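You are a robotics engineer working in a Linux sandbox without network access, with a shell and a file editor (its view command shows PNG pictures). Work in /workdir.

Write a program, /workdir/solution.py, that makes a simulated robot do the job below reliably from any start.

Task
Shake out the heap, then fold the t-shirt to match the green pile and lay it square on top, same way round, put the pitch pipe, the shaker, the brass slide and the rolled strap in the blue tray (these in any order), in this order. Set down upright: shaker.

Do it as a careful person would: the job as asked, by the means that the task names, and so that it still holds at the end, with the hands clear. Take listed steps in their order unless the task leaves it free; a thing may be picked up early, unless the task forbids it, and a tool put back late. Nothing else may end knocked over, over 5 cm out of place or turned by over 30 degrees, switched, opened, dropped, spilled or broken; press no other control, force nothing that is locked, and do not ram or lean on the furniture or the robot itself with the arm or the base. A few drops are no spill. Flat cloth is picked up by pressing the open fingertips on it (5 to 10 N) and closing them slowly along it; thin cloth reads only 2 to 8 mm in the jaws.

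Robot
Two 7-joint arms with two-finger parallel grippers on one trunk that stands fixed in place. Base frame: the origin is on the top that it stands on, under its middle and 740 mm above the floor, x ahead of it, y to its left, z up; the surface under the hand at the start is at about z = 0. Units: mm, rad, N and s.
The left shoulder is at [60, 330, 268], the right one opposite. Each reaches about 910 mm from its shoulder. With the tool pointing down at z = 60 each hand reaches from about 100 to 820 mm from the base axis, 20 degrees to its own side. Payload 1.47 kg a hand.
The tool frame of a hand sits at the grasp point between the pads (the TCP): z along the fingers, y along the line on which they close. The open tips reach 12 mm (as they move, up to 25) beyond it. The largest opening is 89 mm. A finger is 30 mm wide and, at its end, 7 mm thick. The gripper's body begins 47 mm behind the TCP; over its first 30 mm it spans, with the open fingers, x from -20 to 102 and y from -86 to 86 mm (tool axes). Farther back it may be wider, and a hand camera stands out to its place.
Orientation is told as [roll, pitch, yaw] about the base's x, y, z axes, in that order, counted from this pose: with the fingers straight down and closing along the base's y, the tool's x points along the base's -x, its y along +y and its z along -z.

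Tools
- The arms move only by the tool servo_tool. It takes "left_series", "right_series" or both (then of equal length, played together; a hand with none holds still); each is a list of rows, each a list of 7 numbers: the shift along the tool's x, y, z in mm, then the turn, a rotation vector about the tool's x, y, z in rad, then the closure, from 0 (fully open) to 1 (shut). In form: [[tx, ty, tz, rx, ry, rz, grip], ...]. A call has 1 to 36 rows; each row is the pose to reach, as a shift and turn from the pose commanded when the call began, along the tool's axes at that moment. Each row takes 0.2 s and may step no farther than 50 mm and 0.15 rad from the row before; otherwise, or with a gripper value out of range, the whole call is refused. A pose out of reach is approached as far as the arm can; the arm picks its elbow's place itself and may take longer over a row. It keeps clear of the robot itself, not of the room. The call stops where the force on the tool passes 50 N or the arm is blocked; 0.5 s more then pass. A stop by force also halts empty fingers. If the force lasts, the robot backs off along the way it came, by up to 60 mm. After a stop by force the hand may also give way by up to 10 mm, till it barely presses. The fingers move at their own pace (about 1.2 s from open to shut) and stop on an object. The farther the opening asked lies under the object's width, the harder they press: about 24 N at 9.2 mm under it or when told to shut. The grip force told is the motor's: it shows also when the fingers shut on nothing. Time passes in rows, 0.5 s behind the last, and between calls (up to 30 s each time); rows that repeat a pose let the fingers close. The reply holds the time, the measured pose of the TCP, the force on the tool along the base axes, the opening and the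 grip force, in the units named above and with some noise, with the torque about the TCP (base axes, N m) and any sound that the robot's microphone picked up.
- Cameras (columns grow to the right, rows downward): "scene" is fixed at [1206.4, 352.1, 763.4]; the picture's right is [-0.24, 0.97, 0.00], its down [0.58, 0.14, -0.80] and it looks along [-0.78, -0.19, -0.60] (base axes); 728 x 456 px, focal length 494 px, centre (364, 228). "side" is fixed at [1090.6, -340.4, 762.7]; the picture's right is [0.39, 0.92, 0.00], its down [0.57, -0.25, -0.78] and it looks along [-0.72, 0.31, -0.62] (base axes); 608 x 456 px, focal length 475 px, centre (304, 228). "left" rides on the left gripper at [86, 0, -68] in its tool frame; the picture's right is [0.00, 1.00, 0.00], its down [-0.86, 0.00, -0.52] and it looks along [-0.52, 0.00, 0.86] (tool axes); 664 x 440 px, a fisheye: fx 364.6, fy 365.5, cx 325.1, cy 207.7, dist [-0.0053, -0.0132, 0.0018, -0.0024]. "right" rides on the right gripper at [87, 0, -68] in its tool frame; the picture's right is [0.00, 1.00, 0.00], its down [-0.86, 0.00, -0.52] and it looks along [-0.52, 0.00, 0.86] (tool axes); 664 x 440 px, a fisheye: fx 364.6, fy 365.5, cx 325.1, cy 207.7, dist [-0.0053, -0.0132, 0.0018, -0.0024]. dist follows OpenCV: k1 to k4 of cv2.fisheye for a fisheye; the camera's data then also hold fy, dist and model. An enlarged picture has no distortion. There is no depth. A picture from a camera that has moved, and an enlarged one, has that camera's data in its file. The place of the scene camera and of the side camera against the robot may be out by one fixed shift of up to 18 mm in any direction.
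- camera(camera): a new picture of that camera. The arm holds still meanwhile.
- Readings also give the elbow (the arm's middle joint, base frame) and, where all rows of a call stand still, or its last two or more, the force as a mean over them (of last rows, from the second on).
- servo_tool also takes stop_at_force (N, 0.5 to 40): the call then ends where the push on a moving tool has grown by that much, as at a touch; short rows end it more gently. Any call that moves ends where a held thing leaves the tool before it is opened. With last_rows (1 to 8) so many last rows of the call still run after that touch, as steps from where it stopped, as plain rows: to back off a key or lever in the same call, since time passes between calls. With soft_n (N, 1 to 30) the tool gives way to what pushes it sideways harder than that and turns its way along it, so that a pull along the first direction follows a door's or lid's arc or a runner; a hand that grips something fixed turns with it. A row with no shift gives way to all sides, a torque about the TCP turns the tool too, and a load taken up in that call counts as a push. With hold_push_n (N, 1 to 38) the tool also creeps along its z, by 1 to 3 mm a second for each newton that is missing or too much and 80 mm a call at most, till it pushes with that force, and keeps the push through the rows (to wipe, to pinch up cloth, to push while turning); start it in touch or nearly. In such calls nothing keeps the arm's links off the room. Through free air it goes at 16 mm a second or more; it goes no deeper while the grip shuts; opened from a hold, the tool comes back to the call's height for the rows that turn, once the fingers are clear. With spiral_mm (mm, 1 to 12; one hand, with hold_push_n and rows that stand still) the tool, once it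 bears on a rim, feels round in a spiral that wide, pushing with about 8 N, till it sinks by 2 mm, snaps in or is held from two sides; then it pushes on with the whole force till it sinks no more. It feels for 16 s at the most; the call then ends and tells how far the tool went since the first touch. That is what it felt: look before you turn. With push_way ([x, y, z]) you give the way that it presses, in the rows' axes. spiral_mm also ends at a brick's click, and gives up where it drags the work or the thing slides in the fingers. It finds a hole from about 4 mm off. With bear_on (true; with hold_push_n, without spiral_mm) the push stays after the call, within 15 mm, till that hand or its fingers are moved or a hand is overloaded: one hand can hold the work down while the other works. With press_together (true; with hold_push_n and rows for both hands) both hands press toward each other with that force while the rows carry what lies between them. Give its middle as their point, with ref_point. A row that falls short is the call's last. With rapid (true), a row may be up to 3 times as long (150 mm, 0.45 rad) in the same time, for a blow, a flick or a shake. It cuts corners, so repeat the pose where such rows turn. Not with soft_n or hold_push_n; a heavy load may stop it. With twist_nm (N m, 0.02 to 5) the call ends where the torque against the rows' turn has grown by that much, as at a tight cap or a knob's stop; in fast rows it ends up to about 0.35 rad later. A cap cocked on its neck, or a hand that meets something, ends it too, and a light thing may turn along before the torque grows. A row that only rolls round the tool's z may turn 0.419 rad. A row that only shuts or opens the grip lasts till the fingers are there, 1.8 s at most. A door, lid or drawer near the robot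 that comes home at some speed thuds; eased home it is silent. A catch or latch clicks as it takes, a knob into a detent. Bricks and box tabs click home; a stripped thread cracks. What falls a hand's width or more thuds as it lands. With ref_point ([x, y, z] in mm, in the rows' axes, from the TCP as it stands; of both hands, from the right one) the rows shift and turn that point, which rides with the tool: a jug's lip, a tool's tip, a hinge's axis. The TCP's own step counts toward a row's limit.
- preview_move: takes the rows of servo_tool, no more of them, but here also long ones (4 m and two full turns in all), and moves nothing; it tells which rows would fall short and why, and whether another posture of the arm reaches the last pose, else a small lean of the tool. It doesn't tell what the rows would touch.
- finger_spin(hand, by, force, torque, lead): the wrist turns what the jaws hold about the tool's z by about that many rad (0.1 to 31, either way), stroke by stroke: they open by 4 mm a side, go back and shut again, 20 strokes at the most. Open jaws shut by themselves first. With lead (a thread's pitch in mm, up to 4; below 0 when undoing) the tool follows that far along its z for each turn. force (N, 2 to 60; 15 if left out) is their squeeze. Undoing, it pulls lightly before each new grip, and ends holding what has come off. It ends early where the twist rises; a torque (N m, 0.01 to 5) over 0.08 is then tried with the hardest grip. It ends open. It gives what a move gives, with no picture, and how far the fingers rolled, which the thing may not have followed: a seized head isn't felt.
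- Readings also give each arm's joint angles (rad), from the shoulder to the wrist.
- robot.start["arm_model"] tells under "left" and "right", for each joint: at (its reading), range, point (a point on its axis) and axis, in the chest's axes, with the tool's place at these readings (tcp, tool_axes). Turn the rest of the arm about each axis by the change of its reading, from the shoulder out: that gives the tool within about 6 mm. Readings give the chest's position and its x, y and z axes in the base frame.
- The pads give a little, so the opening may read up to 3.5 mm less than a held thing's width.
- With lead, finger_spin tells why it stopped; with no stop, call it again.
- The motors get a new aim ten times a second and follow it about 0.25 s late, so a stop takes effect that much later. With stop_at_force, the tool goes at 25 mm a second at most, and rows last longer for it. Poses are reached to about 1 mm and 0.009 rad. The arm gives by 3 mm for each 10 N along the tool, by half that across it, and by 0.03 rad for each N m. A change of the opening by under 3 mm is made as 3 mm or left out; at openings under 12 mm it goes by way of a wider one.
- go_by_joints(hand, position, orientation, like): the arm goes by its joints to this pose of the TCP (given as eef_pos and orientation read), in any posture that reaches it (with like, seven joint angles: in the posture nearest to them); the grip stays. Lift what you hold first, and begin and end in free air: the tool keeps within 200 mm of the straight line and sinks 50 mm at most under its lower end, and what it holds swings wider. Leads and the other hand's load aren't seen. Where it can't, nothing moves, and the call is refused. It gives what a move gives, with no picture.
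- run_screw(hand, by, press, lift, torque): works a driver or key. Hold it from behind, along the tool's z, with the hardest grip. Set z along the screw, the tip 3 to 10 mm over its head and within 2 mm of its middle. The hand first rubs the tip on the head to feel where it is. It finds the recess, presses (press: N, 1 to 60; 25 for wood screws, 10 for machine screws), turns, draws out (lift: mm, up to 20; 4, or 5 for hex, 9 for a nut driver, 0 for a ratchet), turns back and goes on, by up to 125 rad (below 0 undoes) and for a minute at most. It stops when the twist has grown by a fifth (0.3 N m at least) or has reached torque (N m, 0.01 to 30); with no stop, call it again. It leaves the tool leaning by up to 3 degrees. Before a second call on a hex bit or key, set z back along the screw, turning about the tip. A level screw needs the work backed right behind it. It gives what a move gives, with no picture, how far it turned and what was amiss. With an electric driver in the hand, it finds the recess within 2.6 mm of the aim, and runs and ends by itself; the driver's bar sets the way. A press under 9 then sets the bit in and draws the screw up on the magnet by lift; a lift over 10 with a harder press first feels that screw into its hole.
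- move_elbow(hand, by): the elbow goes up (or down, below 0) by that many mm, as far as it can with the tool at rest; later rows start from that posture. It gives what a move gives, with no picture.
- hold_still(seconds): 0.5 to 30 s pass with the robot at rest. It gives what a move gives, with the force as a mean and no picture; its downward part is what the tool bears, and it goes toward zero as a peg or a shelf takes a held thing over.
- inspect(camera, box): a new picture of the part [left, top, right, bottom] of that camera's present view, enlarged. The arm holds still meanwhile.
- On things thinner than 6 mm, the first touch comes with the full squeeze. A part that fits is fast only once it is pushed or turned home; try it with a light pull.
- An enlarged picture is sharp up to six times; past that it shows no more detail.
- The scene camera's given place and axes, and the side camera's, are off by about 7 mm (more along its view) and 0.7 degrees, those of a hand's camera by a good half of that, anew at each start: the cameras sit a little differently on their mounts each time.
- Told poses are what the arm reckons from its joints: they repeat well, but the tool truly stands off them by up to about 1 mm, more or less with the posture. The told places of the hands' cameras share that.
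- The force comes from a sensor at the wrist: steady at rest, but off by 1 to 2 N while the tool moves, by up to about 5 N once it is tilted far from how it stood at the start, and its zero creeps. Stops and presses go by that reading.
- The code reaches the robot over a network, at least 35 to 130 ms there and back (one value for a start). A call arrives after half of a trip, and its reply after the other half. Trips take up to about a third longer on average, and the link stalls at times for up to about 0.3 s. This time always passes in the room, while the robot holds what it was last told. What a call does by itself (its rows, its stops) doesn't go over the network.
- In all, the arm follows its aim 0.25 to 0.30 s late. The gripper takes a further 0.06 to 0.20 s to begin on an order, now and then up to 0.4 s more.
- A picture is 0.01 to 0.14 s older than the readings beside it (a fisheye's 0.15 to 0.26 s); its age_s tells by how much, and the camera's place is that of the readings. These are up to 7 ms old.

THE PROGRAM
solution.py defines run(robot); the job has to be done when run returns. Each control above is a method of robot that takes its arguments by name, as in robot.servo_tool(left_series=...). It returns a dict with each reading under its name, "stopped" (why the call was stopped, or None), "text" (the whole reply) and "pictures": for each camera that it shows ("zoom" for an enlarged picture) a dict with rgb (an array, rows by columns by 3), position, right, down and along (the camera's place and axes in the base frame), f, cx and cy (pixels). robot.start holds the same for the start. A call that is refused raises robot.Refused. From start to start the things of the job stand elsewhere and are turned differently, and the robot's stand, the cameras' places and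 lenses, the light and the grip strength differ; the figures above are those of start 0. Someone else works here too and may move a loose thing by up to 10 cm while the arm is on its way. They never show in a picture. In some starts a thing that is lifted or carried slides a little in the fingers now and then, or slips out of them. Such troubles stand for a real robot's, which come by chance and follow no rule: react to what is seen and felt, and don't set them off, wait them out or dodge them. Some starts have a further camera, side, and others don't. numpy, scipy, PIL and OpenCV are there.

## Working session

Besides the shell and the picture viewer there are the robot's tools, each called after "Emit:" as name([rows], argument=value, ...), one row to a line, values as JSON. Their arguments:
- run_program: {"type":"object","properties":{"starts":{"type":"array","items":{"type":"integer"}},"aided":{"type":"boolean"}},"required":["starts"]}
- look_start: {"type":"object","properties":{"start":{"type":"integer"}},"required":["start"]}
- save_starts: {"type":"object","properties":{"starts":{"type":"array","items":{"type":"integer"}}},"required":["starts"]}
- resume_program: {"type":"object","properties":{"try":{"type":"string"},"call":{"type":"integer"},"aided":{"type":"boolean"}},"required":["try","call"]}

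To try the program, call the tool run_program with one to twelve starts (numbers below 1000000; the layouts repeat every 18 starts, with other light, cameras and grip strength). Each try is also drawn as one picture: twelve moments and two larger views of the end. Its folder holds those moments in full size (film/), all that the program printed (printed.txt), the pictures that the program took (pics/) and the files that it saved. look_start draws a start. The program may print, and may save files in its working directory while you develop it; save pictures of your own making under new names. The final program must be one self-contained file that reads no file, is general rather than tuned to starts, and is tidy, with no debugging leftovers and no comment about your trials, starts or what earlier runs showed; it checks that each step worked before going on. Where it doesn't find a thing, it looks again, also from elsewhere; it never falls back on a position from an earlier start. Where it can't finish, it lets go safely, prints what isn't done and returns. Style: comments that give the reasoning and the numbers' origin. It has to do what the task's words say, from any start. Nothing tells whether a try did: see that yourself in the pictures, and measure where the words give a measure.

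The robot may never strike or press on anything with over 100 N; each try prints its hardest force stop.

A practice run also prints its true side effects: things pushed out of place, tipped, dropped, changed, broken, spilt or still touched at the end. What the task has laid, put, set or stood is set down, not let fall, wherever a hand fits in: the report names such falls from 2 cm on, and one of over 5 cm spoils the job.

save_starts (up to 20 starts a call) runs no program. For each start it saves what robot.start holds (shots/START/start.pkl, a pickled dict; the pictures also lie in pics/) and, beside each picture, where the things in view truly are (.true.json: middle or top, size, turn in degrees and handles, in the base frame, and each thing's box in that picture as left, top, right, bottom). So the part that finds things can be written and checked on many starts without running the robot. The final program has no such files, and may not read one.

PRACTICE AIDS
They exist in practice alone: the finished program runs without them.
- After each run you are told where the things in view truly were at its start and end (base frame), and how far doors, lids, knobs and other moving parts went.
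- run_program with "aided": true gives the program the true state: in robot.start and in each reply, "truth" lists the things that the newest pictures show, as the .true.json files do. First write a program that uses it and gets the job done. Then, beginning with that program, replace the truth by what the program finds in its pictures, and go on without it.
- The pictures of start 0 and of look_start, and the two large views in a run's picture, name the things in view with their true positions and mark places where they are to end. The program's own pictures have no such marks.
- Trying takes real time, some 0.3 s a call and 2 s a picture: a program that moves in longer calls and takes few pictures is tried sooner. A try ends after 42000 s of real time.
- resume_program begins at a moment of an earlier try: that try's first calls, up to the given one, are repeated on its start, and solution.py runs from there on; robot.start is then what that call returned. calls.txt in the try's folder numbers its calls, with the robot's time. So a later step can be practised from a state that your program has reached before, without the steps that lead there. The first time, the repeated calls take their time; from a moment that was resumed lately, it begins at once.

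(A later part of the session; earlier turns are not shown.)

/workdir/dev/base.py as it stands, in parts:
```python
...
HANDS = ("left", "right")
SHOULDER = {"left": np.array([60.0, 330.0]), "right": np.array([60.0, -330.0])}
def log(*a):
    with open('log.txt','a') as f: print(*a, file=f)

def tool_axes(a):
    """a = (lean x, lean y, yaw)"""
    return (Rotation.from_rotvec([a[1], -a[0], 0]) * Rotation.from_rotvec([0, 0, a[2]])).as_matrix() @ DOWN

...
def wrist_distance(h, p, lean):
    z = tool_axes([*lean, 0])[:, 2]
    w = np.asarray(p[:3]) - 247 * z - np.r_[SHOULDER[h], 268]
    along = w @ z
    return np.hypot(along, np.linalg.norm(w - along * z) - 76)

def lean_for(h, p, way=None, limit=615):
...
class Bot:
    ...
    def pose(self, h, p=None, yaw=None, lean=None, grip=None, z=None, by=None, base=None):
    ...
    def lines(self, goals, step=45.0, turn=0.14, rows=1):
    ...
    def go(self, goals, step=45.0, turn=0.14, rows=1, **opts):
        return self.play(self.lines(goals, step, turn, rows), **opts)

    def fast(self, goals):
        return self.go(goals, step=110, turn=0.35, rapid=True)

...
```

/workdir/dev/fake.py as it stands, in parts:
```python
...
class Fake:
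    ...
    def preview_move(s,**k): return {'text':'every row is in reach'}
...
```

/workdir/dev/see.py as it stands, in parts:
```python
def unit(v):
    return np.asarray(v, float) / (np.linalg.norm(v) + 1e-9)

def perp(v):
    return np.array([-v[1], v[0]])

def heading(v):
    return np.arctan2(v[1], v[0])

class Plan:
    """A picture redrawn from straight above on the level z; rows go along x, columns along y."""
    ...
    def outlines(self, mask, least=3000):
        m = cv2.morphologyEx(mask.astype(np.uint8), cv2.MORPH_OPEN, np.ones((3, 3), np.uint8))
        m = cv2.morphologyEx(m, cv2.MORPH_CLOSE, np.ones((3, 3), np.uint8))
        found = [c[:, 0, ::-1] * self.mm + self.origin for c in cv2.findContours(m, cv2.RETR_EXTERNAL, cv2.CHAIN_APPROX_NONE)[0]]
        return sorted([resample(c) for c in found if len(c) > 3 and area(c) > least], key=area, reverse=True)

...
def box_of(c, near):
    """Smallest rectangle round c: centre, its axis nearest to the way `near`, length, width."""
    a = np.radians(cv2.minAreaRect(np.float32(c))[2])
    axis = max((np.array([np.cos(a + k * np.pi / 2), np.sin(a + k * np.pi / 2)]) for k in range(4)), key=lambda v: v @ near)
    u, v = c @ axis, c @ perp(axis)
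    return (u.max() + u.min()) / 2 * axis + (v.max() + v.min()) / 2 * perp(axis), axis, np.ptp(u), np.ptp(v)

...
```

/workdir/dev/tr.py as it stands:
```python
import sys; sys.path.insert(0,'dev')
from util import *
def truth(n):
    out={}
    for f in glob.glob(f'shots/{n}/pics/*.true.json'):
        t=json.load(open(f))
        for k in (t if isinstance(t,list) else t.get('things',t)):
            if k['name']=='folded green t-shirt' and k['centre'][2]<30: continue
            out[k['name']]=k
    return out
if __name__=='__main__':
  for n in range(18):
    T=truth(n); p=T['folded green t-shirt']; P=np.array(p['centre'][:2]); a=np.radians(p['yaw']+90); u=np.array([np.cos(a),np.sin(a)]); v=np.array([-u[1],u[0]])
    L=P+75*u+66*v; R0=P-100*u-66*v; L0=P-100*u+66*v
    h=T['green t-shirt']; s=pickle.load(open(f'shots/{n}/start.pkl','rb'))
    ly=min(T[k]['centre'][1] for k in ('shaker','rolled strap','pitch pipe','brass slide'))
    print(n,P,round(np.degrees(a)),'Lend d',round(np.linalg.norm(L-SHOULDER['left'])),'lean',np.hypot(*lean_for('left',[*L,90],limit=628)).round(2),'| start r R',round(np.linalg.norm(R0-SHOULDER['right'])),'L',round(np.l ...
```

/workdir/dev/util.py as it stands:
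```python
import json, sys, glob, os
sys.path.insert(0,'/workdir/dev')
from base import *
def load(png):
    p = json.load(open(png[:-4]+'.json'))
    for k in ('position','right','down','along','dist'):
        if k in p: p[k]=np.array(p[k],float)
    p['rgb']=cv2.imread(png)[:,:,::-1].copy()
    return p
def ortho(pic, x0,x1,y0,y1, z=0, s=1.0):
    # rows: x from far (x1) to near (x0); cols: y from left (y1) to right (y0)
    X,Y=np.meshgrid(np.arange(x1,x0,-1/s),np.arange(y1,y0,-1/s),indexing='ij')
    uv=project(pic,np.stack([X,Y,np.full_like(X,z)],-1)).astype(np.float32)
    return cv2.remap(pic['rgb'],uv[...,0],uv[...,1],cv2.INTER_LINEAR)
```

```bash
cd /workdir; sed -i "s/if k\['name'\]=='folded green t-shirt' and k\['centre'\]\[2\]<30: continue/if k['name'].startswith('folded') and k['centre'][2]<30: continue/" dev/tr.py; python3 - <<'E'
import sys; sys.path.insert(0,'dev')
from tr import *
for n in range(18):
    T=truth(n); print(n,[k for k in T])
E
```

```text
0 ['green t-shirt', 'pitch pipe', 'lesson box', 'shaker', 'brass slide', 'rolled strap', 'folded green t-shirt', 'shirt board']
1 ['green t-shirt', 'pitch pipe', 'lesson box', 'shaker', 'brass slide', 'rolled strap']
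2 ['green t-shirt', 'pitch pipe', 'lesson box', 'shaker', 'brass slide', 'rolled strap', 'blue tray', 'napkin']
3 ['green t-shirt', 'pitch pipe', 'lesson box', 'shaker', 'brass slide', 'rolled strap', 'folded green t-shirt', 'shirt board']
4 ['green t-shirt', 'pitch pipe', 'lesson box', 'shaker', 'brass slide', 'rolled strap', 'folded green t-shirt', 'shirt board']
5 ['green t-shirt', 'pitch pipe', 'lesson box', 'shaker', 'brass slide', 'rolled strap', 'blue tray', 'napkin']
6 ['green t-shirt', 'pitch pipe', 'lesson box', 'shaker', 'brass slide', 'rolled strap', 'blue tray', 'napkin', 'folded green t-shirt']
7 ['green t-shirt', 'pitch pipe', 'lesson box', 'shaker', 'brass slide', 'rolled strap', 'folded green t-shirt', 'shirt board']
8 ['green t-shirt', 'pitch pipe', 'lesson box', 'shaker', 'brass slide', 'rolled strap', 'folded green t-shirt', 'shirt board']
9 ['green t-shirt', 'pitch pipe', 'lesson box', 'shaker', 'brass slide', 'rolled strap', 'blue tray', 'napkin', 'folded green t-shirt']
10 ['green t-shirt', 'pitch pipe', 'lesson box', 'shaker', 'brass slide', 'rolled strap', 'blue tray', 'napkin', 'folded green t-shirt', 'shirt board']
11 ['green t-shirt', 'pitch pipe', 'lesson box', 'shaker', 'brass slide', 'rolled strap', 'blue tray']
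12 ['green t-shirt', 'pitch pipe', 'lesson box', 'shaker', 'brass slide', 'rolled strap', 'blue tray', 'napkin']
13 ['green t-shirt', 'pitch pipe', 'lesson box', 'shaker', 'brass slide', 'rolled strap', 'blue tray', 'napkin']
14 ['green t-shirt', 'pitch pipe', 'lesson box', 'shaker', 'brass slide', 'rolled strap', 'blue tray', 'napkin']
15 ['green t-shirt', 'pitch pipe', 'lesson box', 'shaker', 'brass slide', 'rolled strap', 'folded green t-shirt', 'shirt board']
16 ['green t-shirt', 'pitch pipe', 'lesson box', 'shaker', 'brass slide', 'rolled strap', 'blue tray', 'napkin']
17 ['green t-shirt', 'pitch pipe', 'lesson box', 'shaker', 'brass slide', 'rolled strap', 'folded green t-shirt', 'shirt board']
```

```bash
cd /workdir; cat > /tmp/q.py <<'E'
import sys; sys.path.insert(0,'dev')
from tr import *
exec(open('dev/see.py').read())
for n in range(18):
    T=truth(n)
    best=None
    for f in ('scene','side'):
        fn=f'shots/{n}/pics/000_{f}.png'
        if not os.path.exists(fn): continue
        plan=Plan(load(fn),z=45,box=(60,520,-850,200))
        cs=[c for c in plan.outlines(plan.green,15000) if c.mean(0)[0]<430]
        if cs:
            c=max(cs,key=rect_fill); bx=box_of(c,[1,0])
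            if best is None or abs(bx[2]*bx[3]-46000)<abs(best[2]*best[3]-46000): best=bx
    if best is None: print(n,'none'); continue
    P,u=best[:2]; v=perp(u); a=heading(u)
    L=P+75*u+66*v; R0=P-100*u-66*v; L0=P-100*u+66*v
    h=T['green t-shirt']; s=pickle.load(open(f'shots/{n}/start.pkl','rb'))
    ly=min(T[k]['centre'][1] for k in ('shaker','rolled strap','pitch pipe','brass slide'))
    print(n,P.round(),round(np.degrees(a)),round(best[2]),round(best[3]),'Lend d',round(np.linalg.norm(L-SHOULDER['left'])),'lean',np.hypot(*lean_for('left',[*L,90],limit=628)).round(2),'| start r R',round(np.linalg.norm(R0-SHOULDER['right'])),'L',round(np.linalg.norm(L0-SHOULDER['right'])),'far',np.max(np.array(h['corners'])[:,0]),'things y',ly,'tray',T['lesson box']['top'][:2], s['chest position'], T.get('folded green t-shirt',{}).get('centre'))
E
python3 /tmp/q.py
```

```text
0 [ 318. -254.] 19 237 185 Lend d 584 lean 0.0 | start r R 186 L 177 far 723.0 things y 366.0 tray [454.0, 429.0] [-0.1, -0.1, 268.0] [318.0, -247.0, 39.0]
1 [ 277. -321.] -8 230 187 Lend d 667 lean 0.0 | start r R 118 L 154 far 676.0 things y 321.0 tray [398.0, 416.0] [0.1, 0.1, 268.0] None
2 [ 271. -474.] 2 239 198 Lend d 788 lean 0.38 | start r R 242 L 136 far 664.0 things y 175.0 tray [400.0, 269.0] [-0.1, -0.2, 267.9] None
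3 [ 345. -235.] 3 221 190 Lend d 610 lean 0.0 | start r R 190 L 239 far 739.0 things y 420.0 tray [446.0, 490.0] [-0.0, -0.1, 268.0] [363.0, -249.0, 39.0]
4 [ 320. -217.] -21 230 197 Lend d 622 lean 0.0 | start r R 167 L 282 far 732.0 things y 416.0 tray [439.0, 499.0] [-0.2, 0.0, 268.1] [335.0, -202.0, 39.0]
5 [ 340. -370.] -15 225 199 Lend d 752 lean 0.22 | start r R 184 L 207 far 739.0 things y 312.0 tray [452.0, 422.0] [0.1, 0.1, 268.0] None
6 [ 316. -295.] 13 233 183 Lend d 629 lean 0.0 | start r R 181 L 163 far 723.0 things y 331.0 tray [455.0, 425.0] [0.0, -0.2, 268.0] [315.0, -309.0, 39.0]
7 [272. -87.] -6 214 217 Lend d 463 lean 0.0 | start r R 216 L 341 far 668.0 things y 573.0 tray [395.0, 679.0] [0.2, 0.1, 267.8] [275.0, -93.0, 39.0]
8 [ 354. -260.] 0 224 180 Lend d 641 lean 0.0 | start r R 194 L 237 far 726.0 things y 378.0 tray [444.0, 458.0] [-0.0, 0.1, 267.9] [373.0, -261.0, 39.0]
9 [ 315. -458.] -20 221 190 Lend d 829 lean 0.6 | start r R 207 L 187 far 743.0 things y 234.0 tray [455.0, 287.0] [-0.1, -0.1, 268.0] [315.0, -446.0, 39.0]
10 [ 326. -378.] 4 214 216 Lend d 720 lean 0.08 | start r R 209 L 162 far 721.0 things y 214.0 tray [445.0, 314.0] [-0.1, 0.0, 267.9] [330.0, -397.0, 39.0]
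11 [ 337. -468.] -6 239 197 Lend d 822 lean 0.56 | start r R 258 L 194 far 734.0 things y 221.0 tray [450.0, 324.0] [-0.0, 0.0, 268.1] None
12 [ 331. -388.] 24 234 184 Lend d 702 lean 0.02 | start r R 261 L 158 far 731.0 things y 287.0 tray [448.0, 352.0] [0.1, 0.1, 268.1] None
13 [ 349. -366.] -21 222 192 Lend d 764 lean 0.26 | start r R 183 L 228 far 740.0 things y 330.0 tray [443.0, 391.0] [-0.1, -0.0, 268.1] None
14 [ 335. -366.] -13 222 218 Lend d 742 lean 0.18 | start r R 181 L 198 far 735.0 things y 313.0 tray [447.0, 392.0] [-0.1, 0.1, 268.0] None
15 [ 293. -237.] -2 226 193 Lend d 592 lean 0.0 | start r R 134 L 212 far 683.0 things y 487.0 tray [397.0, 525.0] [-0.1, -0.0, 267.8] [305.0, -212.0, 39.0]
16 [ 240. -577.] -21 221 186 Lend d 913 lean 1.08 | start r R 280 L 185 far 626.0 things y 113.0 tray [347.0, 190.0] [-0.0, 0.0, 268.1] None
17 [ 340. -246.] 8 235 199 Lend d 607 lean 0.0 | start r R 190 L 219 far 743.0 things y 414.0 tray [448.0, 488.0] [-0.0, -0.1, 268.1] [345.0, -246.0, 39.0]
```

```bash
cd /workdir; cat > dev/e7p.py <<'E'
import os,re
SIDE = {'left': 1, 'right': -1}
def camera_yaw(d): return heading(-np.asarray(d))
def series(*ways): return {h: [w[h] for w in ways] for h in ways[0]}
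PILES={0:(318,-247,19),1:(289,-328,-8),2:(291,-470,2),3:(363,-249,3),4:(335,-202,-21),5:(351,-368,-15),6:(315,-309,13),7:(275,-93,-6),9:(315,-446,-20),10:(330,-397,4),11:(347,-467,-6),12:(331,-386,24),13:(355,-366,-21),15:(305,-212,-2),16:(243,-573,-21)}
def reach_lean(h,p,base,limit=622):
    way=unit(np.asarray(p[:2])-SHOULDER[h]); ts=np.arange(0,1.3,.03)
    ds=np.array([wrist_distance(h,p,base+t*way) for t in ts])
    return base+ts[np.argmax(ds<=max(limit,ds.min()))]*way
def pair(b,c,u,z,back=0,out=.15,half=66,backR=None):
    g={}
    for h in HANDS:
        v=SIDE[h]*perp(u); a=b.pose(h,p=[*(c+half*v),z],yaw=camera_yaw(v),grip=.95)
        a[3:5]=reach_lean(h,a,-(back if h=='left' or backR is None else backR)*u-out*v); g[h]=a
    return g
def prev(b,goals):
    paths=b.lines(goals,step=70,turn=.3); args={}
    for h,path in paths.items():
        a=b.aim[h]; R=tool_axes(a[3:6])
        args[h+'_series']=[[float(v) for v in [*(R.T@(p[:3]-a[:3])),*Rotation.from_matrix(R.T@tool_axes(p[3:6])).as_rotvec(),p[6]]] for p in path]
    try: t=b.robot.preview_move(**args)['text']
    except b.robot.Refused as e: return 'REF '+str(e)[:50]
    if 'short' not in t: return 'ok'
    if not hasattr(b,'said'): b.said=1; log(t)
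    out=[]
    for line in t.split('\n'):
        m=re.findall(r"row (\d+): ([^;]*); short by ([0-9.]+)",line)
        if m:
            k=max(m,key=lambda q:float(q[2])); out.append(f"{line[0]}{k[0]}/{len(path)} {k[1].replace('the arm would meet the ','')[:9]} {k[2]}")
    return ','.join(out) or t[:80]
def run(robot):
    b=Bot(robot); n=int(re.search(r'start(\d+)',os.getcwd()).group(1))
    X=np.array([1.,0])
    b.fast({h:[b.pose(h,p=[400,SIDE[h]*380,300],yaw=np.pi,lean=[0,0],grip=0)]*2 for h in HANDS})
    mine=list(PILES)[n::4] if n<4 else []
    for k in mine:
        P=np.array(PILES[k][:2],float); a=np.radians(PILES[k][2]); u=np.array([np.cos(a),np.sin(a)])
        lane=P[1]+370
        b.fast(series(pair(b,np.array([450,lane]),X,330,half=170))); b.go(series(pair(b,np.array([500,lane]),X,300)))
        for back in (0,.3,.6,.9):
            r=[prev(b,series(pair(b,P+90*u,u,290,0,out),pair(b,P-105*u,u,260,back,out),pair(b,P+55*u,u,88,0,out))) for out in (.15,.3)]
            t=[prev(b,series(pair(b,P+110*u,u,290,0,out),pair(b,P+110*u,u,260,0,out),pair(b,P-90*u,u,88,back,out))) for out in (.15,.3)]
            log(k,back,'C',r,'T',t)
    if n>=4:
        for lane in ((-186,-100,-40) if n==4 else (60,170,270)):
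            b.fast(series(pair(b,np.array([400,lane]),X,330,half=170))); b.go(series(pair(b,np.array([400,lane]),X,200)))
            for x in (190,220,250):
                log(lane,x,[(back,out,prev(b,series(pair(b,np.array([x,lane]),X,120,back,out),pair(b,np.array([x,lane]),X,28,back,out)))) for back in (-.4,0,.3,.6) for out in (.15,.3)])
E
cat dev/base.py dev/see.py dev/e7p.py > solution.py
```

```text
(no output)
```

Emit:
run_program(starts=[0,1,2,3,4,5], aided=true)

```text
start 0: the program ran to its end; ended at 23 s after 73 calls; force stops 0; side effects: none; picture: runs/011_start0/film.png
truly, at the start (base frame, mm): green t-shirt middle [620.0, -365.0, 34.0], its own corners (two of the hem, then the upper outer ends) [[551.0, -367.0, 2.0], [607.0, -366.0, 1.0], [652.0, -457.0, 1.0], [558.0, -285.0, 5.0]], the middle of its top edge [712.0, -367.0, 2.0], 21% lying open; pitch pipe middle [236.0, 471.0, 9.0], turned -90.0 degrees; lesson box top [454.0, 429.0, 4.0], turned -92.0 degrees; shaker middle [219.0, 401.0, 26.0], turned -100.0 degrees; brass slide middle [298.0, 468.0, 25.0], turned -85.0 degrees; rolled strap middle [320.0, 366.0, 20.0], turned -90.0 degrees; folded green t-shirt middle [318.0, -247.0, 39.0], turned -71.0 degrees; folded green t-shirt middle [316.0, -242.0, 18.0], turned -74.0 degrees; shirt board middle [314.0, -245.0, 4.0], turned -73.0 degrees
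truly, at the end (base frame, mm): green t-shirt middle [620.0, -365.0, 34.0], its own corners (two of the hem, then the upper outer ends) [[551.0, -367.0, 2.0], [607.0, -366.0, 1.0], [652.0, -457.0, 1.0], [558.0, -285.0, 5.0]], the middle of its top edge [712.0, -367.0, 2.0], 21% lying open; pitch pipe middle [236.0, 471.0, 9.0], turned -90.0 degrees; lesson box top [454.0, 429.0, 4.0], turned -92.0 degrees; shaker middle [219.0, 401.0, 26.0], turned -100.0 degrees; brass slide middle [298.0, 468.0, 25.0], turned -85.0 degrees; rolled strap middle [320.0, 366.0, 20.0], turned -90.0 degrees; folded green t-shirt middle [318.0, -247.0, 39.0], turned -71.0 degrees; folded green t-shirt middle [316.0, -242.0, 18.0], turned -74.0 degrees; shirt board middle [314.0, -245.0, 4.0], turned -73.0 degrees

start 1: the program ran to its end; ended at 25 s after 73 calls; force stops 0; side effects: none; picture: runs/011_start1/film.png
truly, at the start (base frame, mm): green t-shirt middle [577.0, -372.0, 34.0], its own corners (two of the hem, then the upper outer ends) [[508.0, -367.0, 2.0], [563.0, -372.0, 1.0], [598.0, -468.0, 1.0], [524.0, -286.0, 5.0]], the middle of its top edge [667.0, -385.0, 2.0], 21% lying open; pitch pipe middle [184.0, 424.0, 9.0], turned -102.0 degrees; lesson box top [398.0, 416.0, 4.0], turned -87.0 degrees; shaker middle [175.0, 321.0, 26.0], turned -107.0 degrees; brass slide middle [259.0, 407.0, 25.0], turned -60.0 degrees; rolled strap middle [256.0, 332.0, 20.0], turned -99.0 degrees
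truly, at the end (base frame, mm): green t-shirt middle [577.0, -372.0, 34.0], its own corners (two of the hem, then the upper outer ends) [[508.0, -367.0, 2.0], [563.0, -372.0, 1.0], [598.0, -468.0, 1.0], [524.0, -286.0, 5.0]], the middle of its top edge [667.0, -385.0, 2.0], 21% lying open; pitch pipe middle [184.0, 424.0, 9.0], turned -102.0 degrees; lesson box top [398.0, 416.0, 4.0], turned -87.0 degrees; shaker middle [175.0, 321.0, 26.0], turned -107.0 degrees; brass slide middle [259.0, 407.0, 25.0], turned -60.0 degrees; rolled strap middle [256.0, 332.0, 20.0], turned -99.0 degrees; napkin middle [582.0, 412.0, 18.0], its own corners [[606.0, 521.0, 1.0], [562.0, 439.0, 2.0], [546.0, 280.0, 1.0], [634.0, 389.0, 1.0]], 26% lying open; blue tray middle [398.0, 416.0, 18.0], turned -87.0 degrees

start 2: the program ran to its end; ended at 25 s after 73 calls; force stops 0; side effects: none; picture: runs/011_start2/film.png
truly, at the start (base frame, mm): green t-shirt middle [562.0, -426.0, 34.0], its own corners (two of the hem, then the upper outer ends) [[493.0, -426.0, 2.0], [549.0, -427.0, 1.0], [590.0, -520.0, 1.0], [504.0, -344.0, 5.0]], the middle of its top edge [654.0, -432.0, 2.0], 21% lying open; pitch pipe middle [190.0, 268.0, 9.0], turned -87.0 degrees; lesson box top [400.0, 269.0, 4.0], turned -88.0 degrees; shaker middle [174.0, 188.0, 26.0], turned -91.0 degrees; brass slide middle [271.0, 268.0, 25.0], turned -67.0 degrees; rolled strap middle [254.0, 175.0, 20.0], turned -98.0 degrees; blue tray middle [400.0, 269.0, 18.0], turned -88.0 degrees; napkin middle [582.0, 262.0, 18.0], its own corners [[606.0, 371.0, 1.0], [562.0, 289.0, 2.0], [546.0, 130.0, 1.0], [634.0, 239.0, 1.0]], 26% lying open
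truly, at the end (base frame, mm): green t-shirt middle [562.0, -426.0, 34.0], its own corners (two of the hem, then the upper outer ends) [[493.0, -426.0, 2.0], [549.0, -427.0, 1.0], [590.0, -520.0, 1.0], [504.0, -344.0, 5.0]], the middle of its top edge [654.0, -432.0, 2.0], 21% lying open; pitch pipe middle [190.0, 268.0, 9.0], turned -87.0 degrees; lesson box top [400.0, 269.0, 4.0], turned -88.0 degrees; shaker middle [174.0, 188.0, 26.0], turned -91.0 degrees; brass slide middle [271.0, 268.0, 25.0], turned -67.0 degrees; rolled strap middle [254.0, 175.0, 20.0], turned -98.0 degrees; folded green t-shirt middle [291.0, -470.0, 39.0], turned -87.0 degrees; folded green t-shirt middle [291.0, -466.0, 18.0], turned -90.0 degrees; shirt board middle [289.0, -468.0, 4.0], turned -88.0 degrees

start 3: the program ran to its end; ended at 19 s after 55 calls; force stops 0; side effects: none; picture: runs/011_start3/film.png
truly, at the start (base frame, mm): green t-shirt middle [639.0, -255.0, 34.0], its own corners (two of the hem, then the upper outer ends) [[570.0, -251.0, 2.0], [625.0, -255.0, 1.0], [662.0, -350.0, 1.0], [584.0, -170.0, 5.0]], the middle of its top edge [730.0, -265.0, 2.0], 21% lying open; pitch pipe middle [240.0, 508.0, 9.0], turned -89.0 degrees; lesson box top [446.0, 490.0, 4.0], turned -94.0 degrees; shaker middle [228.0, 420.0, 26.0], turned -106.0 degrees; brass slide middle [314.0, 516.0, 25.0], turned -103.0 degrees; rolled strap middle [313.0, 421.0, 20.0], turned -98.0 degrees; folded green t-shirt middle [363.0, -249.0, 39.0], turned -85.0 degrees; folded green t-shirt middle [363.0, -243.0, 18.0], turned -87.0 degrees; shirt board middle [360.0, -246.0, 4.0], turned -86.0 degrees
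truly, at the end (base frame, mm): green t-shirt middle [639.0, -255.0, 34.0], its own corners (two of the hem, then the upper outer ends) [[570.0, -251.0, 2.0], [625.0, -255.0, 1.0], [662.0, -350.0, 1.0], [584.0, -170.0, 5.0]], the middle of its top edge [730.0, -265.0, 2.0], 21% lying open; pitch pipe middle [240.0, 508.0, 9.0], turned -89.0 degrees; lesson box top [446.0, 490.0, 4.0], turned -94.0 degrees; shaker middle [228.0, 420.0, 26.0], turned -106.0 degrees; brass slide middle [314.0, 516.0, 25.0], turned -103.0 degrees; rolled strap middle [313.0, 421.0, 20.0], turned -98.0 degrees; folded green t-shirt middle [363.0, -249.0, 39.0], turned -85.0 degrees; folded green t-shirt middle [363.0, -243.0, 18.0], turned -87.0 degrees; shirt board middle [360.0, -246.0, 4.0], turned -86.0 degrees

start 4: the program ran to its end; ended at 25 s after 79 calls; force stops 0; side effects: none; picture: runs/011_start4/film.png
truly, at the start (base frame, mm): green t-shirt middle [633.0, -293.0, 34.0], its own corners (two of the hem, then the upper outer ends) [[564.0, -286.0, 2.0], [620.0, -292.0, 1.0], [652.0, -389.0, 1.0], [581.0, -206.0, 5.0]], the middle of its top edge [723.0, -306.0, 2.0], 21% lying open; pitch pipe middle [228.0, 506.0, 9.0], turned -77.0 degrees; lesson box top [439.0, 499.0, 4.0], turned -90.0 degrees; shaker middle [239.0, 416.0, 26.0], turned -61.0 degrees; brass slide middle [305.0, 524.0, 25.0], turned -86.0 degrees; rolled strap middle [309.0, 445.0, 20.0], turned -87.0 degrees; folded green t-shirt middle [335.0, -202.0, 39.0], turned -110.0 degrees; folded green t-shirt middle [333.0, -196.0, 18.0], turned -112.0 degrees; shirt board middle [333.0, -198.0, 4.0], turned -111.0 degrees
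truly, at the end (base frame, mm): green t-shirt middle [633.0, -293.0, 34.0], its own corners (two of the hem, then the upper outer ends) [[564.0, -286.0, 2.0], [620.0, -292.0, 1.0], [652.0, -389.0, 1.0], [581.0, -206.0, 5.0]], the middle of its top edge [723.0, -306.0, 2.0], 21% lying open; pitch pipe middle [228.0, 506.0, 9.0], turned -77.0 degrees; lesson box top [439.0, 499.0, 4.0], turned -90.0 degrees; shaker middle [239.0, 416.0, 26.0], turned -61.0 degrees; brass slide middle [305.0, 524.0, 25.0], turned -86.0 degrees; rolled strap middle [309.0, 445.0, 20.0], turned -87.0 degrees; folded green t-shirt middle [335.0, -202.0, 39.0], turned -110.0 degrees; folded green t-shirt middle [333.0, -196.0, 18.0], turned -112.0 degrees; shirt board middle [333.0, -198.0, 4.0], turned -111.0 degrees

start 5: the program ran to its end; ended at 18 s after 79 calls; force stops 0; side effects: none; picture: runs/011_start5/film.png
truly, at the start (base frame, mm): green t-shirt middle [636.0, -382.0, 34.0], its own corners (two of the hem, then the upper outer ends) [[567.0, -385.0, 2.0], [623.0, -383.0, 1.0], [668.0, -474.0, 1.0], [573.0, -303.0, 5.0]], the middle of its top edge [728.0, -383.0, 2.0], 21% lying open; pitch pipe middle [238.0, 414.0, 9.0], turned -92.0 degrees; lesson box top [452.0, 422.0, 4.0], turned -87.0 degrees; shaker middle [238.0, 312.0, 26.0], turned -81.0 degrees; brass slide middle [300.0, 413.0, 25.0], turned -90.0 degrees; rolled strap middle [317.0, 319.0, 20.0], turned -87.0 degrees; blue tray middle [452.0, 422.0, 18.0], turned -87.0 degrees; napkin middle [632.0, 412.0, 18.0], its own corners [[656.0, 521.0, 1.0], [612.0, 439.0, 2.0], [596.0, 280.0, 1.0], [684.0, 389.0, 1.0]], 26% lying open
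truly, at the end (base frame, mm): green t-shirt middle [636.0, -382.0, 34.0], its own corners (two of the hem, then the upper outer ends) [[567.0, -385.0, 2.0], [623.0, -383.0, 1.0], [668.0, -474.0, 1.0], [573.0, -303.0, 5.0]], the middle of its top edge [728.0, -383.0, 2.0], 21% lying open; pitch pipe middle [238.0, 414.0, 9.0], turned -92.0 degrees; lesson box top [452.0, 422.0, 4.0], turned -87.0 degrees; shaker middle [238.0, 312.0, 26.0], turned -81.0 degrees; brass slide middle [300.0, 413.0, 25.0], turned -90.0 degrees; rolled strap middle [317.0, 319.0, 20.0], turned -87.0 degrees; blue tray middle [452.0, 422.0, 18.0], turned -87.0 degrees; napkin middle [632.0, 412.0, 18.0], its own corners [[656.0, 521.0, 1.0], [612.0, 439.0, 2.0], [596.0, 280.0, 1.0], [684.0, 389.0, 1.0]], 26% lying open; amplifier leaflet middle [460.0, 271.0, -182.0], turned 0.0 degrees
```

```bash
cd /workdir; for n in 0 1 2 3 4 5; do grep -v "^  t=" runs/011_start$n/log.txt | cut -c1-420; done; grep -h "out of reach" runs/011_start*/log.txt | cut -c1-250 | head
```

```text
left hand would fall short: row 19, 20, 21, 22, 23, 24, 25, 26, 27, 28 (row 19: the arm would meet the robot's body; short by 4.0 mm and 1.955 rad; another posture of the arm reaches the last pose)
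0 0 C ['REF the rows must be a list of 1 to 36 entries', 'REF the rows must be a list of 1 to 36 entries'] T ["l19/28 robot's b 4.0", 'l19/28 joint 7 a 4.0']
0 0.3 C ['REF the rows must be a list of 1 to 36 entries', 'REF the rows must be a list of 1 to 36 entries'] T ["l20/29 robot's b 4.0", "l20/29 robot's b 4.0"]
0 0.6 C ['REF the rows must be a list of 1 to 36 entries', 'REF the rows must be a list of 1 to 36 entries'] T ["l20/30 robot's b 4.0", "l20/30 robot's b 4.0"]
0 0.9 C ['REF the rows must be a list of 1 to 36 entries', 'REF the rows must be a list of 1 to 36 entries'] T ["l20/30 robot's b 4.0", 'l20/30 joint 7 a 4.0']
4 0 C ['ok', 'ok'] T ['ok', 'r11/11 joint 2,  21.0']
4 0.3 C ['ok', 'ok'] T ['ok', 'ok']
4 0.6 C ['ok', 'ok'] T ['ok', 'ok']
4 0.9 C ['ok', 'ok'] T ['ok', 'ok']
9 0 C ['ok', 'ok'] T ['ok', 'ok']
9 0.3 C ['ok', 'ok'] T ['ok', 'ok']
9 0.6 C ['ok', 'ok'] T ['ok', 'ok']
9 0.9 C ['ok', 'ok'] T ['ok', 'ok']
13 0 C ['ok', 'ok'] T ['ok', 'ok']
13 0.3 C ['ok', 'ok'] T ['ok', 'ok']
13 0.6 C ['ok', 'ok'] T ['ok', 'ok']
13 0.9 C ['ok', 'ok'] T ['ok', 'ok']
1 0 C ['ok', 'ok'] T ['ok', 'ok']
1 0.3 C ['ok', 'ok'] T ['ok', 'ok']
1 0.6 C ['ok', 'ok'] T ['ok', 'ok']
1 0.9 C ['ok', 'ok'] T ['ok', 'ok']
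5 0 C ['ok', 'ok'] T ['ok', 'ok']
5 0.3 C ['ok', 'ok'] T ['ok', 'ok']
5 0.6 C ['ok', 'ok'] T ['ok', 'ok']
5 0.9 C ['ok', 'ok'] T ['ok', 'ok']
10 0 C ['ok', 'ok'] T ['ok', 'ok']
10 0.3 C ['ok', 'ok'] T ['ok', 'ok']
10 0.6 C ['ok', 'ok'] T ['ok', 'ok']
10 0.9 C ['ok', 'ok'] T ['ok', 'ok']
right hand would fall short: row 11 (row 11: joint 2, 4 at its end (1 is at the shoulder); short by 9.0 mm and 0.0 rad; another posture of the arm reaches the last pose)
15 0 C ['ok', 'ok'] T ['ok', 'r11/11 joint 2,  9.0']
15 0.3 C ['ok', 'ok'] T ['ok', 'ok']
15 0.6 C ['ok', 'ok'] T ['ok', 'ok']
15 0.9 C ['ok', 'ok'] T ['ok', 'ok']
left hand would fall short: row 11 (row 11: the arm would meet the other arm; short by 21.0 mm and 0.035 rad; another posture of the arm reaches the last pose)
2 0 C ['ok', 'ok'] T ['l11/11 other arm 21.0', 'l11/11 other arm 12.0']
2 0.3 C ['ok', 'ok'] T ['ok', 'ok']
2 0.6 C ['ok', 'ok'] T ['ok', 'ok']
2 0.9 C ['ok', 'ok'] T ['ok', 'ok']
6 0 C ['REF the rows must be a list of 1 to 36 entries', 'REF the rows must be a list of 1 to 36 entries'] T ['ok', 'ok']
6 0.3 C ['REF the rows must be a list of 1 to 36 entries', 'REF the rows must be a list of 1 to 36 entries'] T ['ok', 'ok']
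6 0.6 C ['REF the rows must be a list of 1 to 36 entries', 'REF the rows must be a list of 1 to 36 entries'] T ['ok', 'ok']
6 0.9 C ['REF the rows must be a list of 1 to 36 entries', 'REF the rows must be a list of 1 to 36 entries'] T ['ok', 'ok']
11 0 C ['ok', 'ok'] T ['ok', 'ok']
11 0.3 C ['ok', 'ok'] T ['ok', 'ok']
11 0.6 C ['ok', 'ok'] T ['ok', 'ok']
11 0.9 C ['ok', 'ok'] T ['ok', 'ok']
16 0 C ['l7/14 the arm i 18.0', 'l7/14 the arm i 18.0'] T ['l7/12 the arm i 35.0', 'l7/12 the arm i 36.0']
16 0.3 C ['l7/14 the arm i 18.0', 'l7/14 the arm i 18.0'] T ['l7/12 the arm i 35.0', 'l7/12 the arm i 36.0']
16 0.6 C ['l7/15 the arm i 18.0', 'l7/15 the arm i 18.0'] T ['l7/12 the arm i 35.0', 'l7/12 the arm i 36.0']
16 0.9 C ['l7/15 the arm i 18.0', 'l7/15 the arm i 18.0'] T ['l7/12 the arm i 35.0', 'l7/12 the arm i 36.0']
3 0 C ['ok', 'ok'] T ['ok', 'ok']
3 0.3 C ['ok', 'ok'] T ['ok', 'ok']
3 0.6 C ['ok', 'ok'] T ['ok', 'ok']
3 0.9 C ['ok', 'ok'] T ['ok', 'ok']
right hand would fall short: row 11 (row 11: joint 4, 7 at its end (1 is at the shoulder); short by 27.0 mm and 0.0 rad; another posture of the arm reaches the last pose)
7 0 C ['ok', 'ok'] T ['ok', 'r11/11 joint 4,  27.0']
7 0.3 C ['ok', 'ok'] T ['ok', 'ok']
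7 0.6 C ['ok', 'ok'] T ['ok', 'ok']
7 0.9 C ['ok', 'ok'] T ['ok', 'ok']
12 0 C ['REF the rows must be a list of 1 to 36 entries', 'REF the rows must be a list of 1 to 36 entries'] T ['l19/28 joint 7 a 4.0', 'l18/27 joint 7 a 5.0']
12 0.3 C ['REF the rows must be a list of 1 to 36 entries', 'REF the rows must be a list of 1 to 36 entries'] T ['l19/28 joint 7 a 4.0', 'l19/28 joint 7 a 4.0']
12 0.6 C ['REF the rows must be a list of 1 to 36 entries', 'REF the rows must be a list of 1 to 36 entries'] T ['l20/29 joint 7 a 4.0', 'l20/29 joint 7 a 4.0']
12 0.9 C ['REF the rows must be a list of 1 to 36 entries', 'REF the rows must be a list of 1 to 36 entries'] T ['l20/29 joint 7 a 4.0', 'l20/29 joint 7 a 4.0']
right hand would fall short: row 3, 4, 5, 6 (row 3: joint 2, 4 at its end (1 is at the shoulder); short by 9.0 mm and 0.017 rad; no clear posture reaches the last pose from here; it does with the tool turned by [-0.244, 0.0, -0.105] rad about the base axes)
-186 190 [(-0.4, 0.15, 'r3/6 joint 2,  9.0'), (-0.4, 0.3, 'r3/6 joint 2,  17.0'), (0, 0.15, 'r5/6 joint 2,  40.0'), (0, 0.3, 'r4/6 joint 2,  10.0'), (0.3, 0.15, 'ok'), (0.3, 0.3, 'ok'), (0.6, 0.15, 'ok'), (0.6, 0.3, 'ok')]
-186 220 [(-0.4, 0.15, "r3/5 robot's b 64.0"), (-0.4, 0.3, 'r3/5 joint 2,  54.0'), (0, 0.15, 'r5/5 joint 2,  35.0'), (0, 0.3, 'r4/5 joint 2,  12.0'), (0.3, 0.15, 'ok'), (0.3, 0.3, 'ok'), (0.6, 0.15, 'ok'), (0.6, 0.3, 'ok')]
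-186 250 [(-0.4, 0.15, 'r3/5 joint 2,  30.0'), (-0.4, 0.3, 'r3/5 joint 2,  36.0'), (0, 0.15, 'ok'), (0, 0.3, 'ok'), (0.3, 0.15, 'ok'), (0.3, 0.3, 'ok'), (0.6, 0.15, 'ok'), (0.6, 0.3, 'ok')]
-100 190 [(-0.4, 0.15, 'r4/6 joint 4,  43.0'), (-0.4, 0.3, 'r4/6 joint 4,  54.0'), (0, 0.15, "r6/6 robot's b 43.0"), (0, 0.3, 'r5/6 joint 2,  24.0'), (0.3, 0.15, 'ok'), (0.3, 0.3, 'ok'), (0.6, 0.15, 'ok'), (0.6, 0.3, 'ok')]
-100 220 [(-0.4, 0.15, 'r3/5 joint 4,  24.0'), (-0.4, 0.3, 'r3/5 joint 4 a 38.0'), (0, 0.15, 'ok'), (0, 0.3, "r4/5 robot's b 10.0"), (0.3, 0.15, 'ok'), (0.3, 0.3, 'ok'), (0.6, 0.15, 'ok'), (0.6, 0.3, 'ok')]
-100 250 [(-0.4, 0.15, 'r3/5 joint 4,  8.0'), (-0.4, 0.3, 'r3/5 joint 4 a 22.0'), (0, 0.15, 'ok'), (0, 0.3, 'ok'), (0.3, 0.15, 'ok'), (0.3, 0.3, 'ok'), (0.6, 0.15, 'ok'), (0.6, 0.3, 'ok')]
-40 190 [(-0.4, 0.15, "l6/6 robot's b 35.0,r5/6 joint 4,  46.0"), (-0.4, 0.3, "l5/6 robot's b 23.0,r4/6 joint 4,  34.0"), (0, 0.15, 'ok'), (0, 0.3, 'ok'), (0.3, 0.15, 'ok'), (0.3, 0.3, 'ok'), (0.6, 0.15, 'ok'), (0.6, 0.3, 'ok')]
-40 220 [(-0.4, 0.15, 'r4/5 joint 4,  10.0'), (-0.4, 0.3, "l4/5 robot's b 11.0,r3/5 joint 4,  17.0"), (0, 0.15, 'ok'), (0, 0.3, 'ok'), (0.3, 0.15, 'ok'), (0.3, 0.3, 'ok'), (0.6, 0.15, 'ok'), (0.6, 0.3, 'ok')]
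-40 250 [(-0.4, 0.15, "r5/5 robot's b 34.0"), (-0.4, 0.3, "l4/5 robot's b 10.0,r4/5 joint 4,  45.0"), (0, 0.15, 'ok'), (0, 0.3, 'ok'), (0.3, 0.15, 'ok'), (0.3, 0.3, 'ok'), (0.6, 0.15, 'ok'), (0.6, 0.3, 'ok')]
left hand would fall short: row 4, 5, 6 (row 4: joint 4, 7 at its end (1 is at the shoulder); short by 20.0 mm and 0.035 rad; another posture of the arm reaches the last pose)
60 190 [(-0.4, 0.15, 'l4/6 joint 4,  20.0'), (-0.4, 0.3, "l4/6 joint 4,  44.0,r5/6 robot's b 23.0"), (0, 0.15, 'ok'), (0, 0.3, "l5/6 robot's b 12.0"), (0.3, 0.15, 'ok'), (0.3, 0.3, 'ok'), (0.6, 0.15, 'ok'), (0.6, 0.3, 'ok')]
60 220 [(-0.4, 0.15, 'l3/5 joint 4,  5.0'), (-0.4, 0.3, "l3/5 joint 4,  26.0,r4/5 robot's b 11.0"), (0, 0.15, 'ok'), (0, 0.3, 'ok'), (0.3, 0.15, 'ok'), (0.3, 0.3, 'ok'), (0.6, 0.15, 'ok'), (0.6, 0.3, 'ok')]
60 250 [(-0.4, 0.15, 'l5/5 joint 4,  46.0'), (-0.4, 0.3, "l3/5 robot's b 12.0"), (0, 0.15, 'ok'), (0, 0.3, 'ok'), (0.3, 0.15, 'ok'), (0.3, 0.3, 'ok'), (0.6, 0.15, 'ok'), (0.6, 0.3, 'ok')]
170 190 [(-0.4, 0.15, 'l3/6 joint 2,  7.0'), (-0.4, 0.3, 'l3/6 joint 2,  16.0'), (0, 0.15, 'l5/6 joint 2,  35.0'), (0, 0.3, 'l4/6 joint 2,  11.0'), (0.3, 0.15, 'ok'), (0.3, 0.3, 'ok'), (0.6, 0.15, 'ok'), (0.6, 0.3, 'ok')]
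170 220 [(-0.4, 0.15, 'l3/5 joint 2,  44.0'), (-0.4, 0.3, 'l3/5 joint 2,  53.0'), (0, 0.15, 'l5/5 joint 2,  30.0'), (0, 0.3, 'l4/5 joint 2,  12.0'), (0.3, 0.15, 'ok'), (0.3, 0.3, 'ok'), (0.6, 0.15, 'ok'), (0.6, 0.3, 'ok')]
170 250 [(-0.4, 0.15, 'l3/5 joint 2,  27.0'), (-0.4, 0.3, 'l3/5 joint 2,  35.0'), (0, 0.15, 'ok'), (0, 0.3, 'ok'), (0.3, 0.15, 'ok'), (0.3, 0.3, 'ok'), (0.6, 0.15, 'ok'), (0.6, 0.3, 'ok')]
270 190 [(-0.4, 0.15, 'l3/6 joint 2,  11.0'), (-0.4, 0.3, "l3/6 robot's b 19.0,r4/6 other arm 6.0"), (0, 0.15, 'l5/6 joint 2,  34.0'), (0, 0.3, 'l5/6 joint 2,  13.0'), (0.3, 0.15, 'ok'), (0.3, 0.3, 'ok'), (0.6, 0.15, 'ok'), (0.6, 0.3, 'ok')]
270 220 [(-0.4, 0.15, "l3/5 robot's b 61.0,r4/5 other arm 23.0"), (-0.4, 0.3, 'l3/5 joint 2,  45.0'), (0, 0.15, 'l5/5 joint 2,  31.0'), (0, 0.3, 'ok'), (0.3, 0.15, 'ok'), (0.3, 0.3, 'ok'), (0.6, 0.15, 'ok'), (0.6, 0.3, 'ok')]
270 250 [(-0.4, 0.15, 'l3/5 joint 2,  30.0'), (-0.4, 0.3, 'l3/5 joint 2,  27.0'), (0, 0.15, 'ok'), (0, 0.3, 'ok'), (0.3, 0.15, 'ok'), (0.3, 0.3, 'ok'), (0.6, 0.15, 'ok'), (0.6, 0.3, 'ok')]
```

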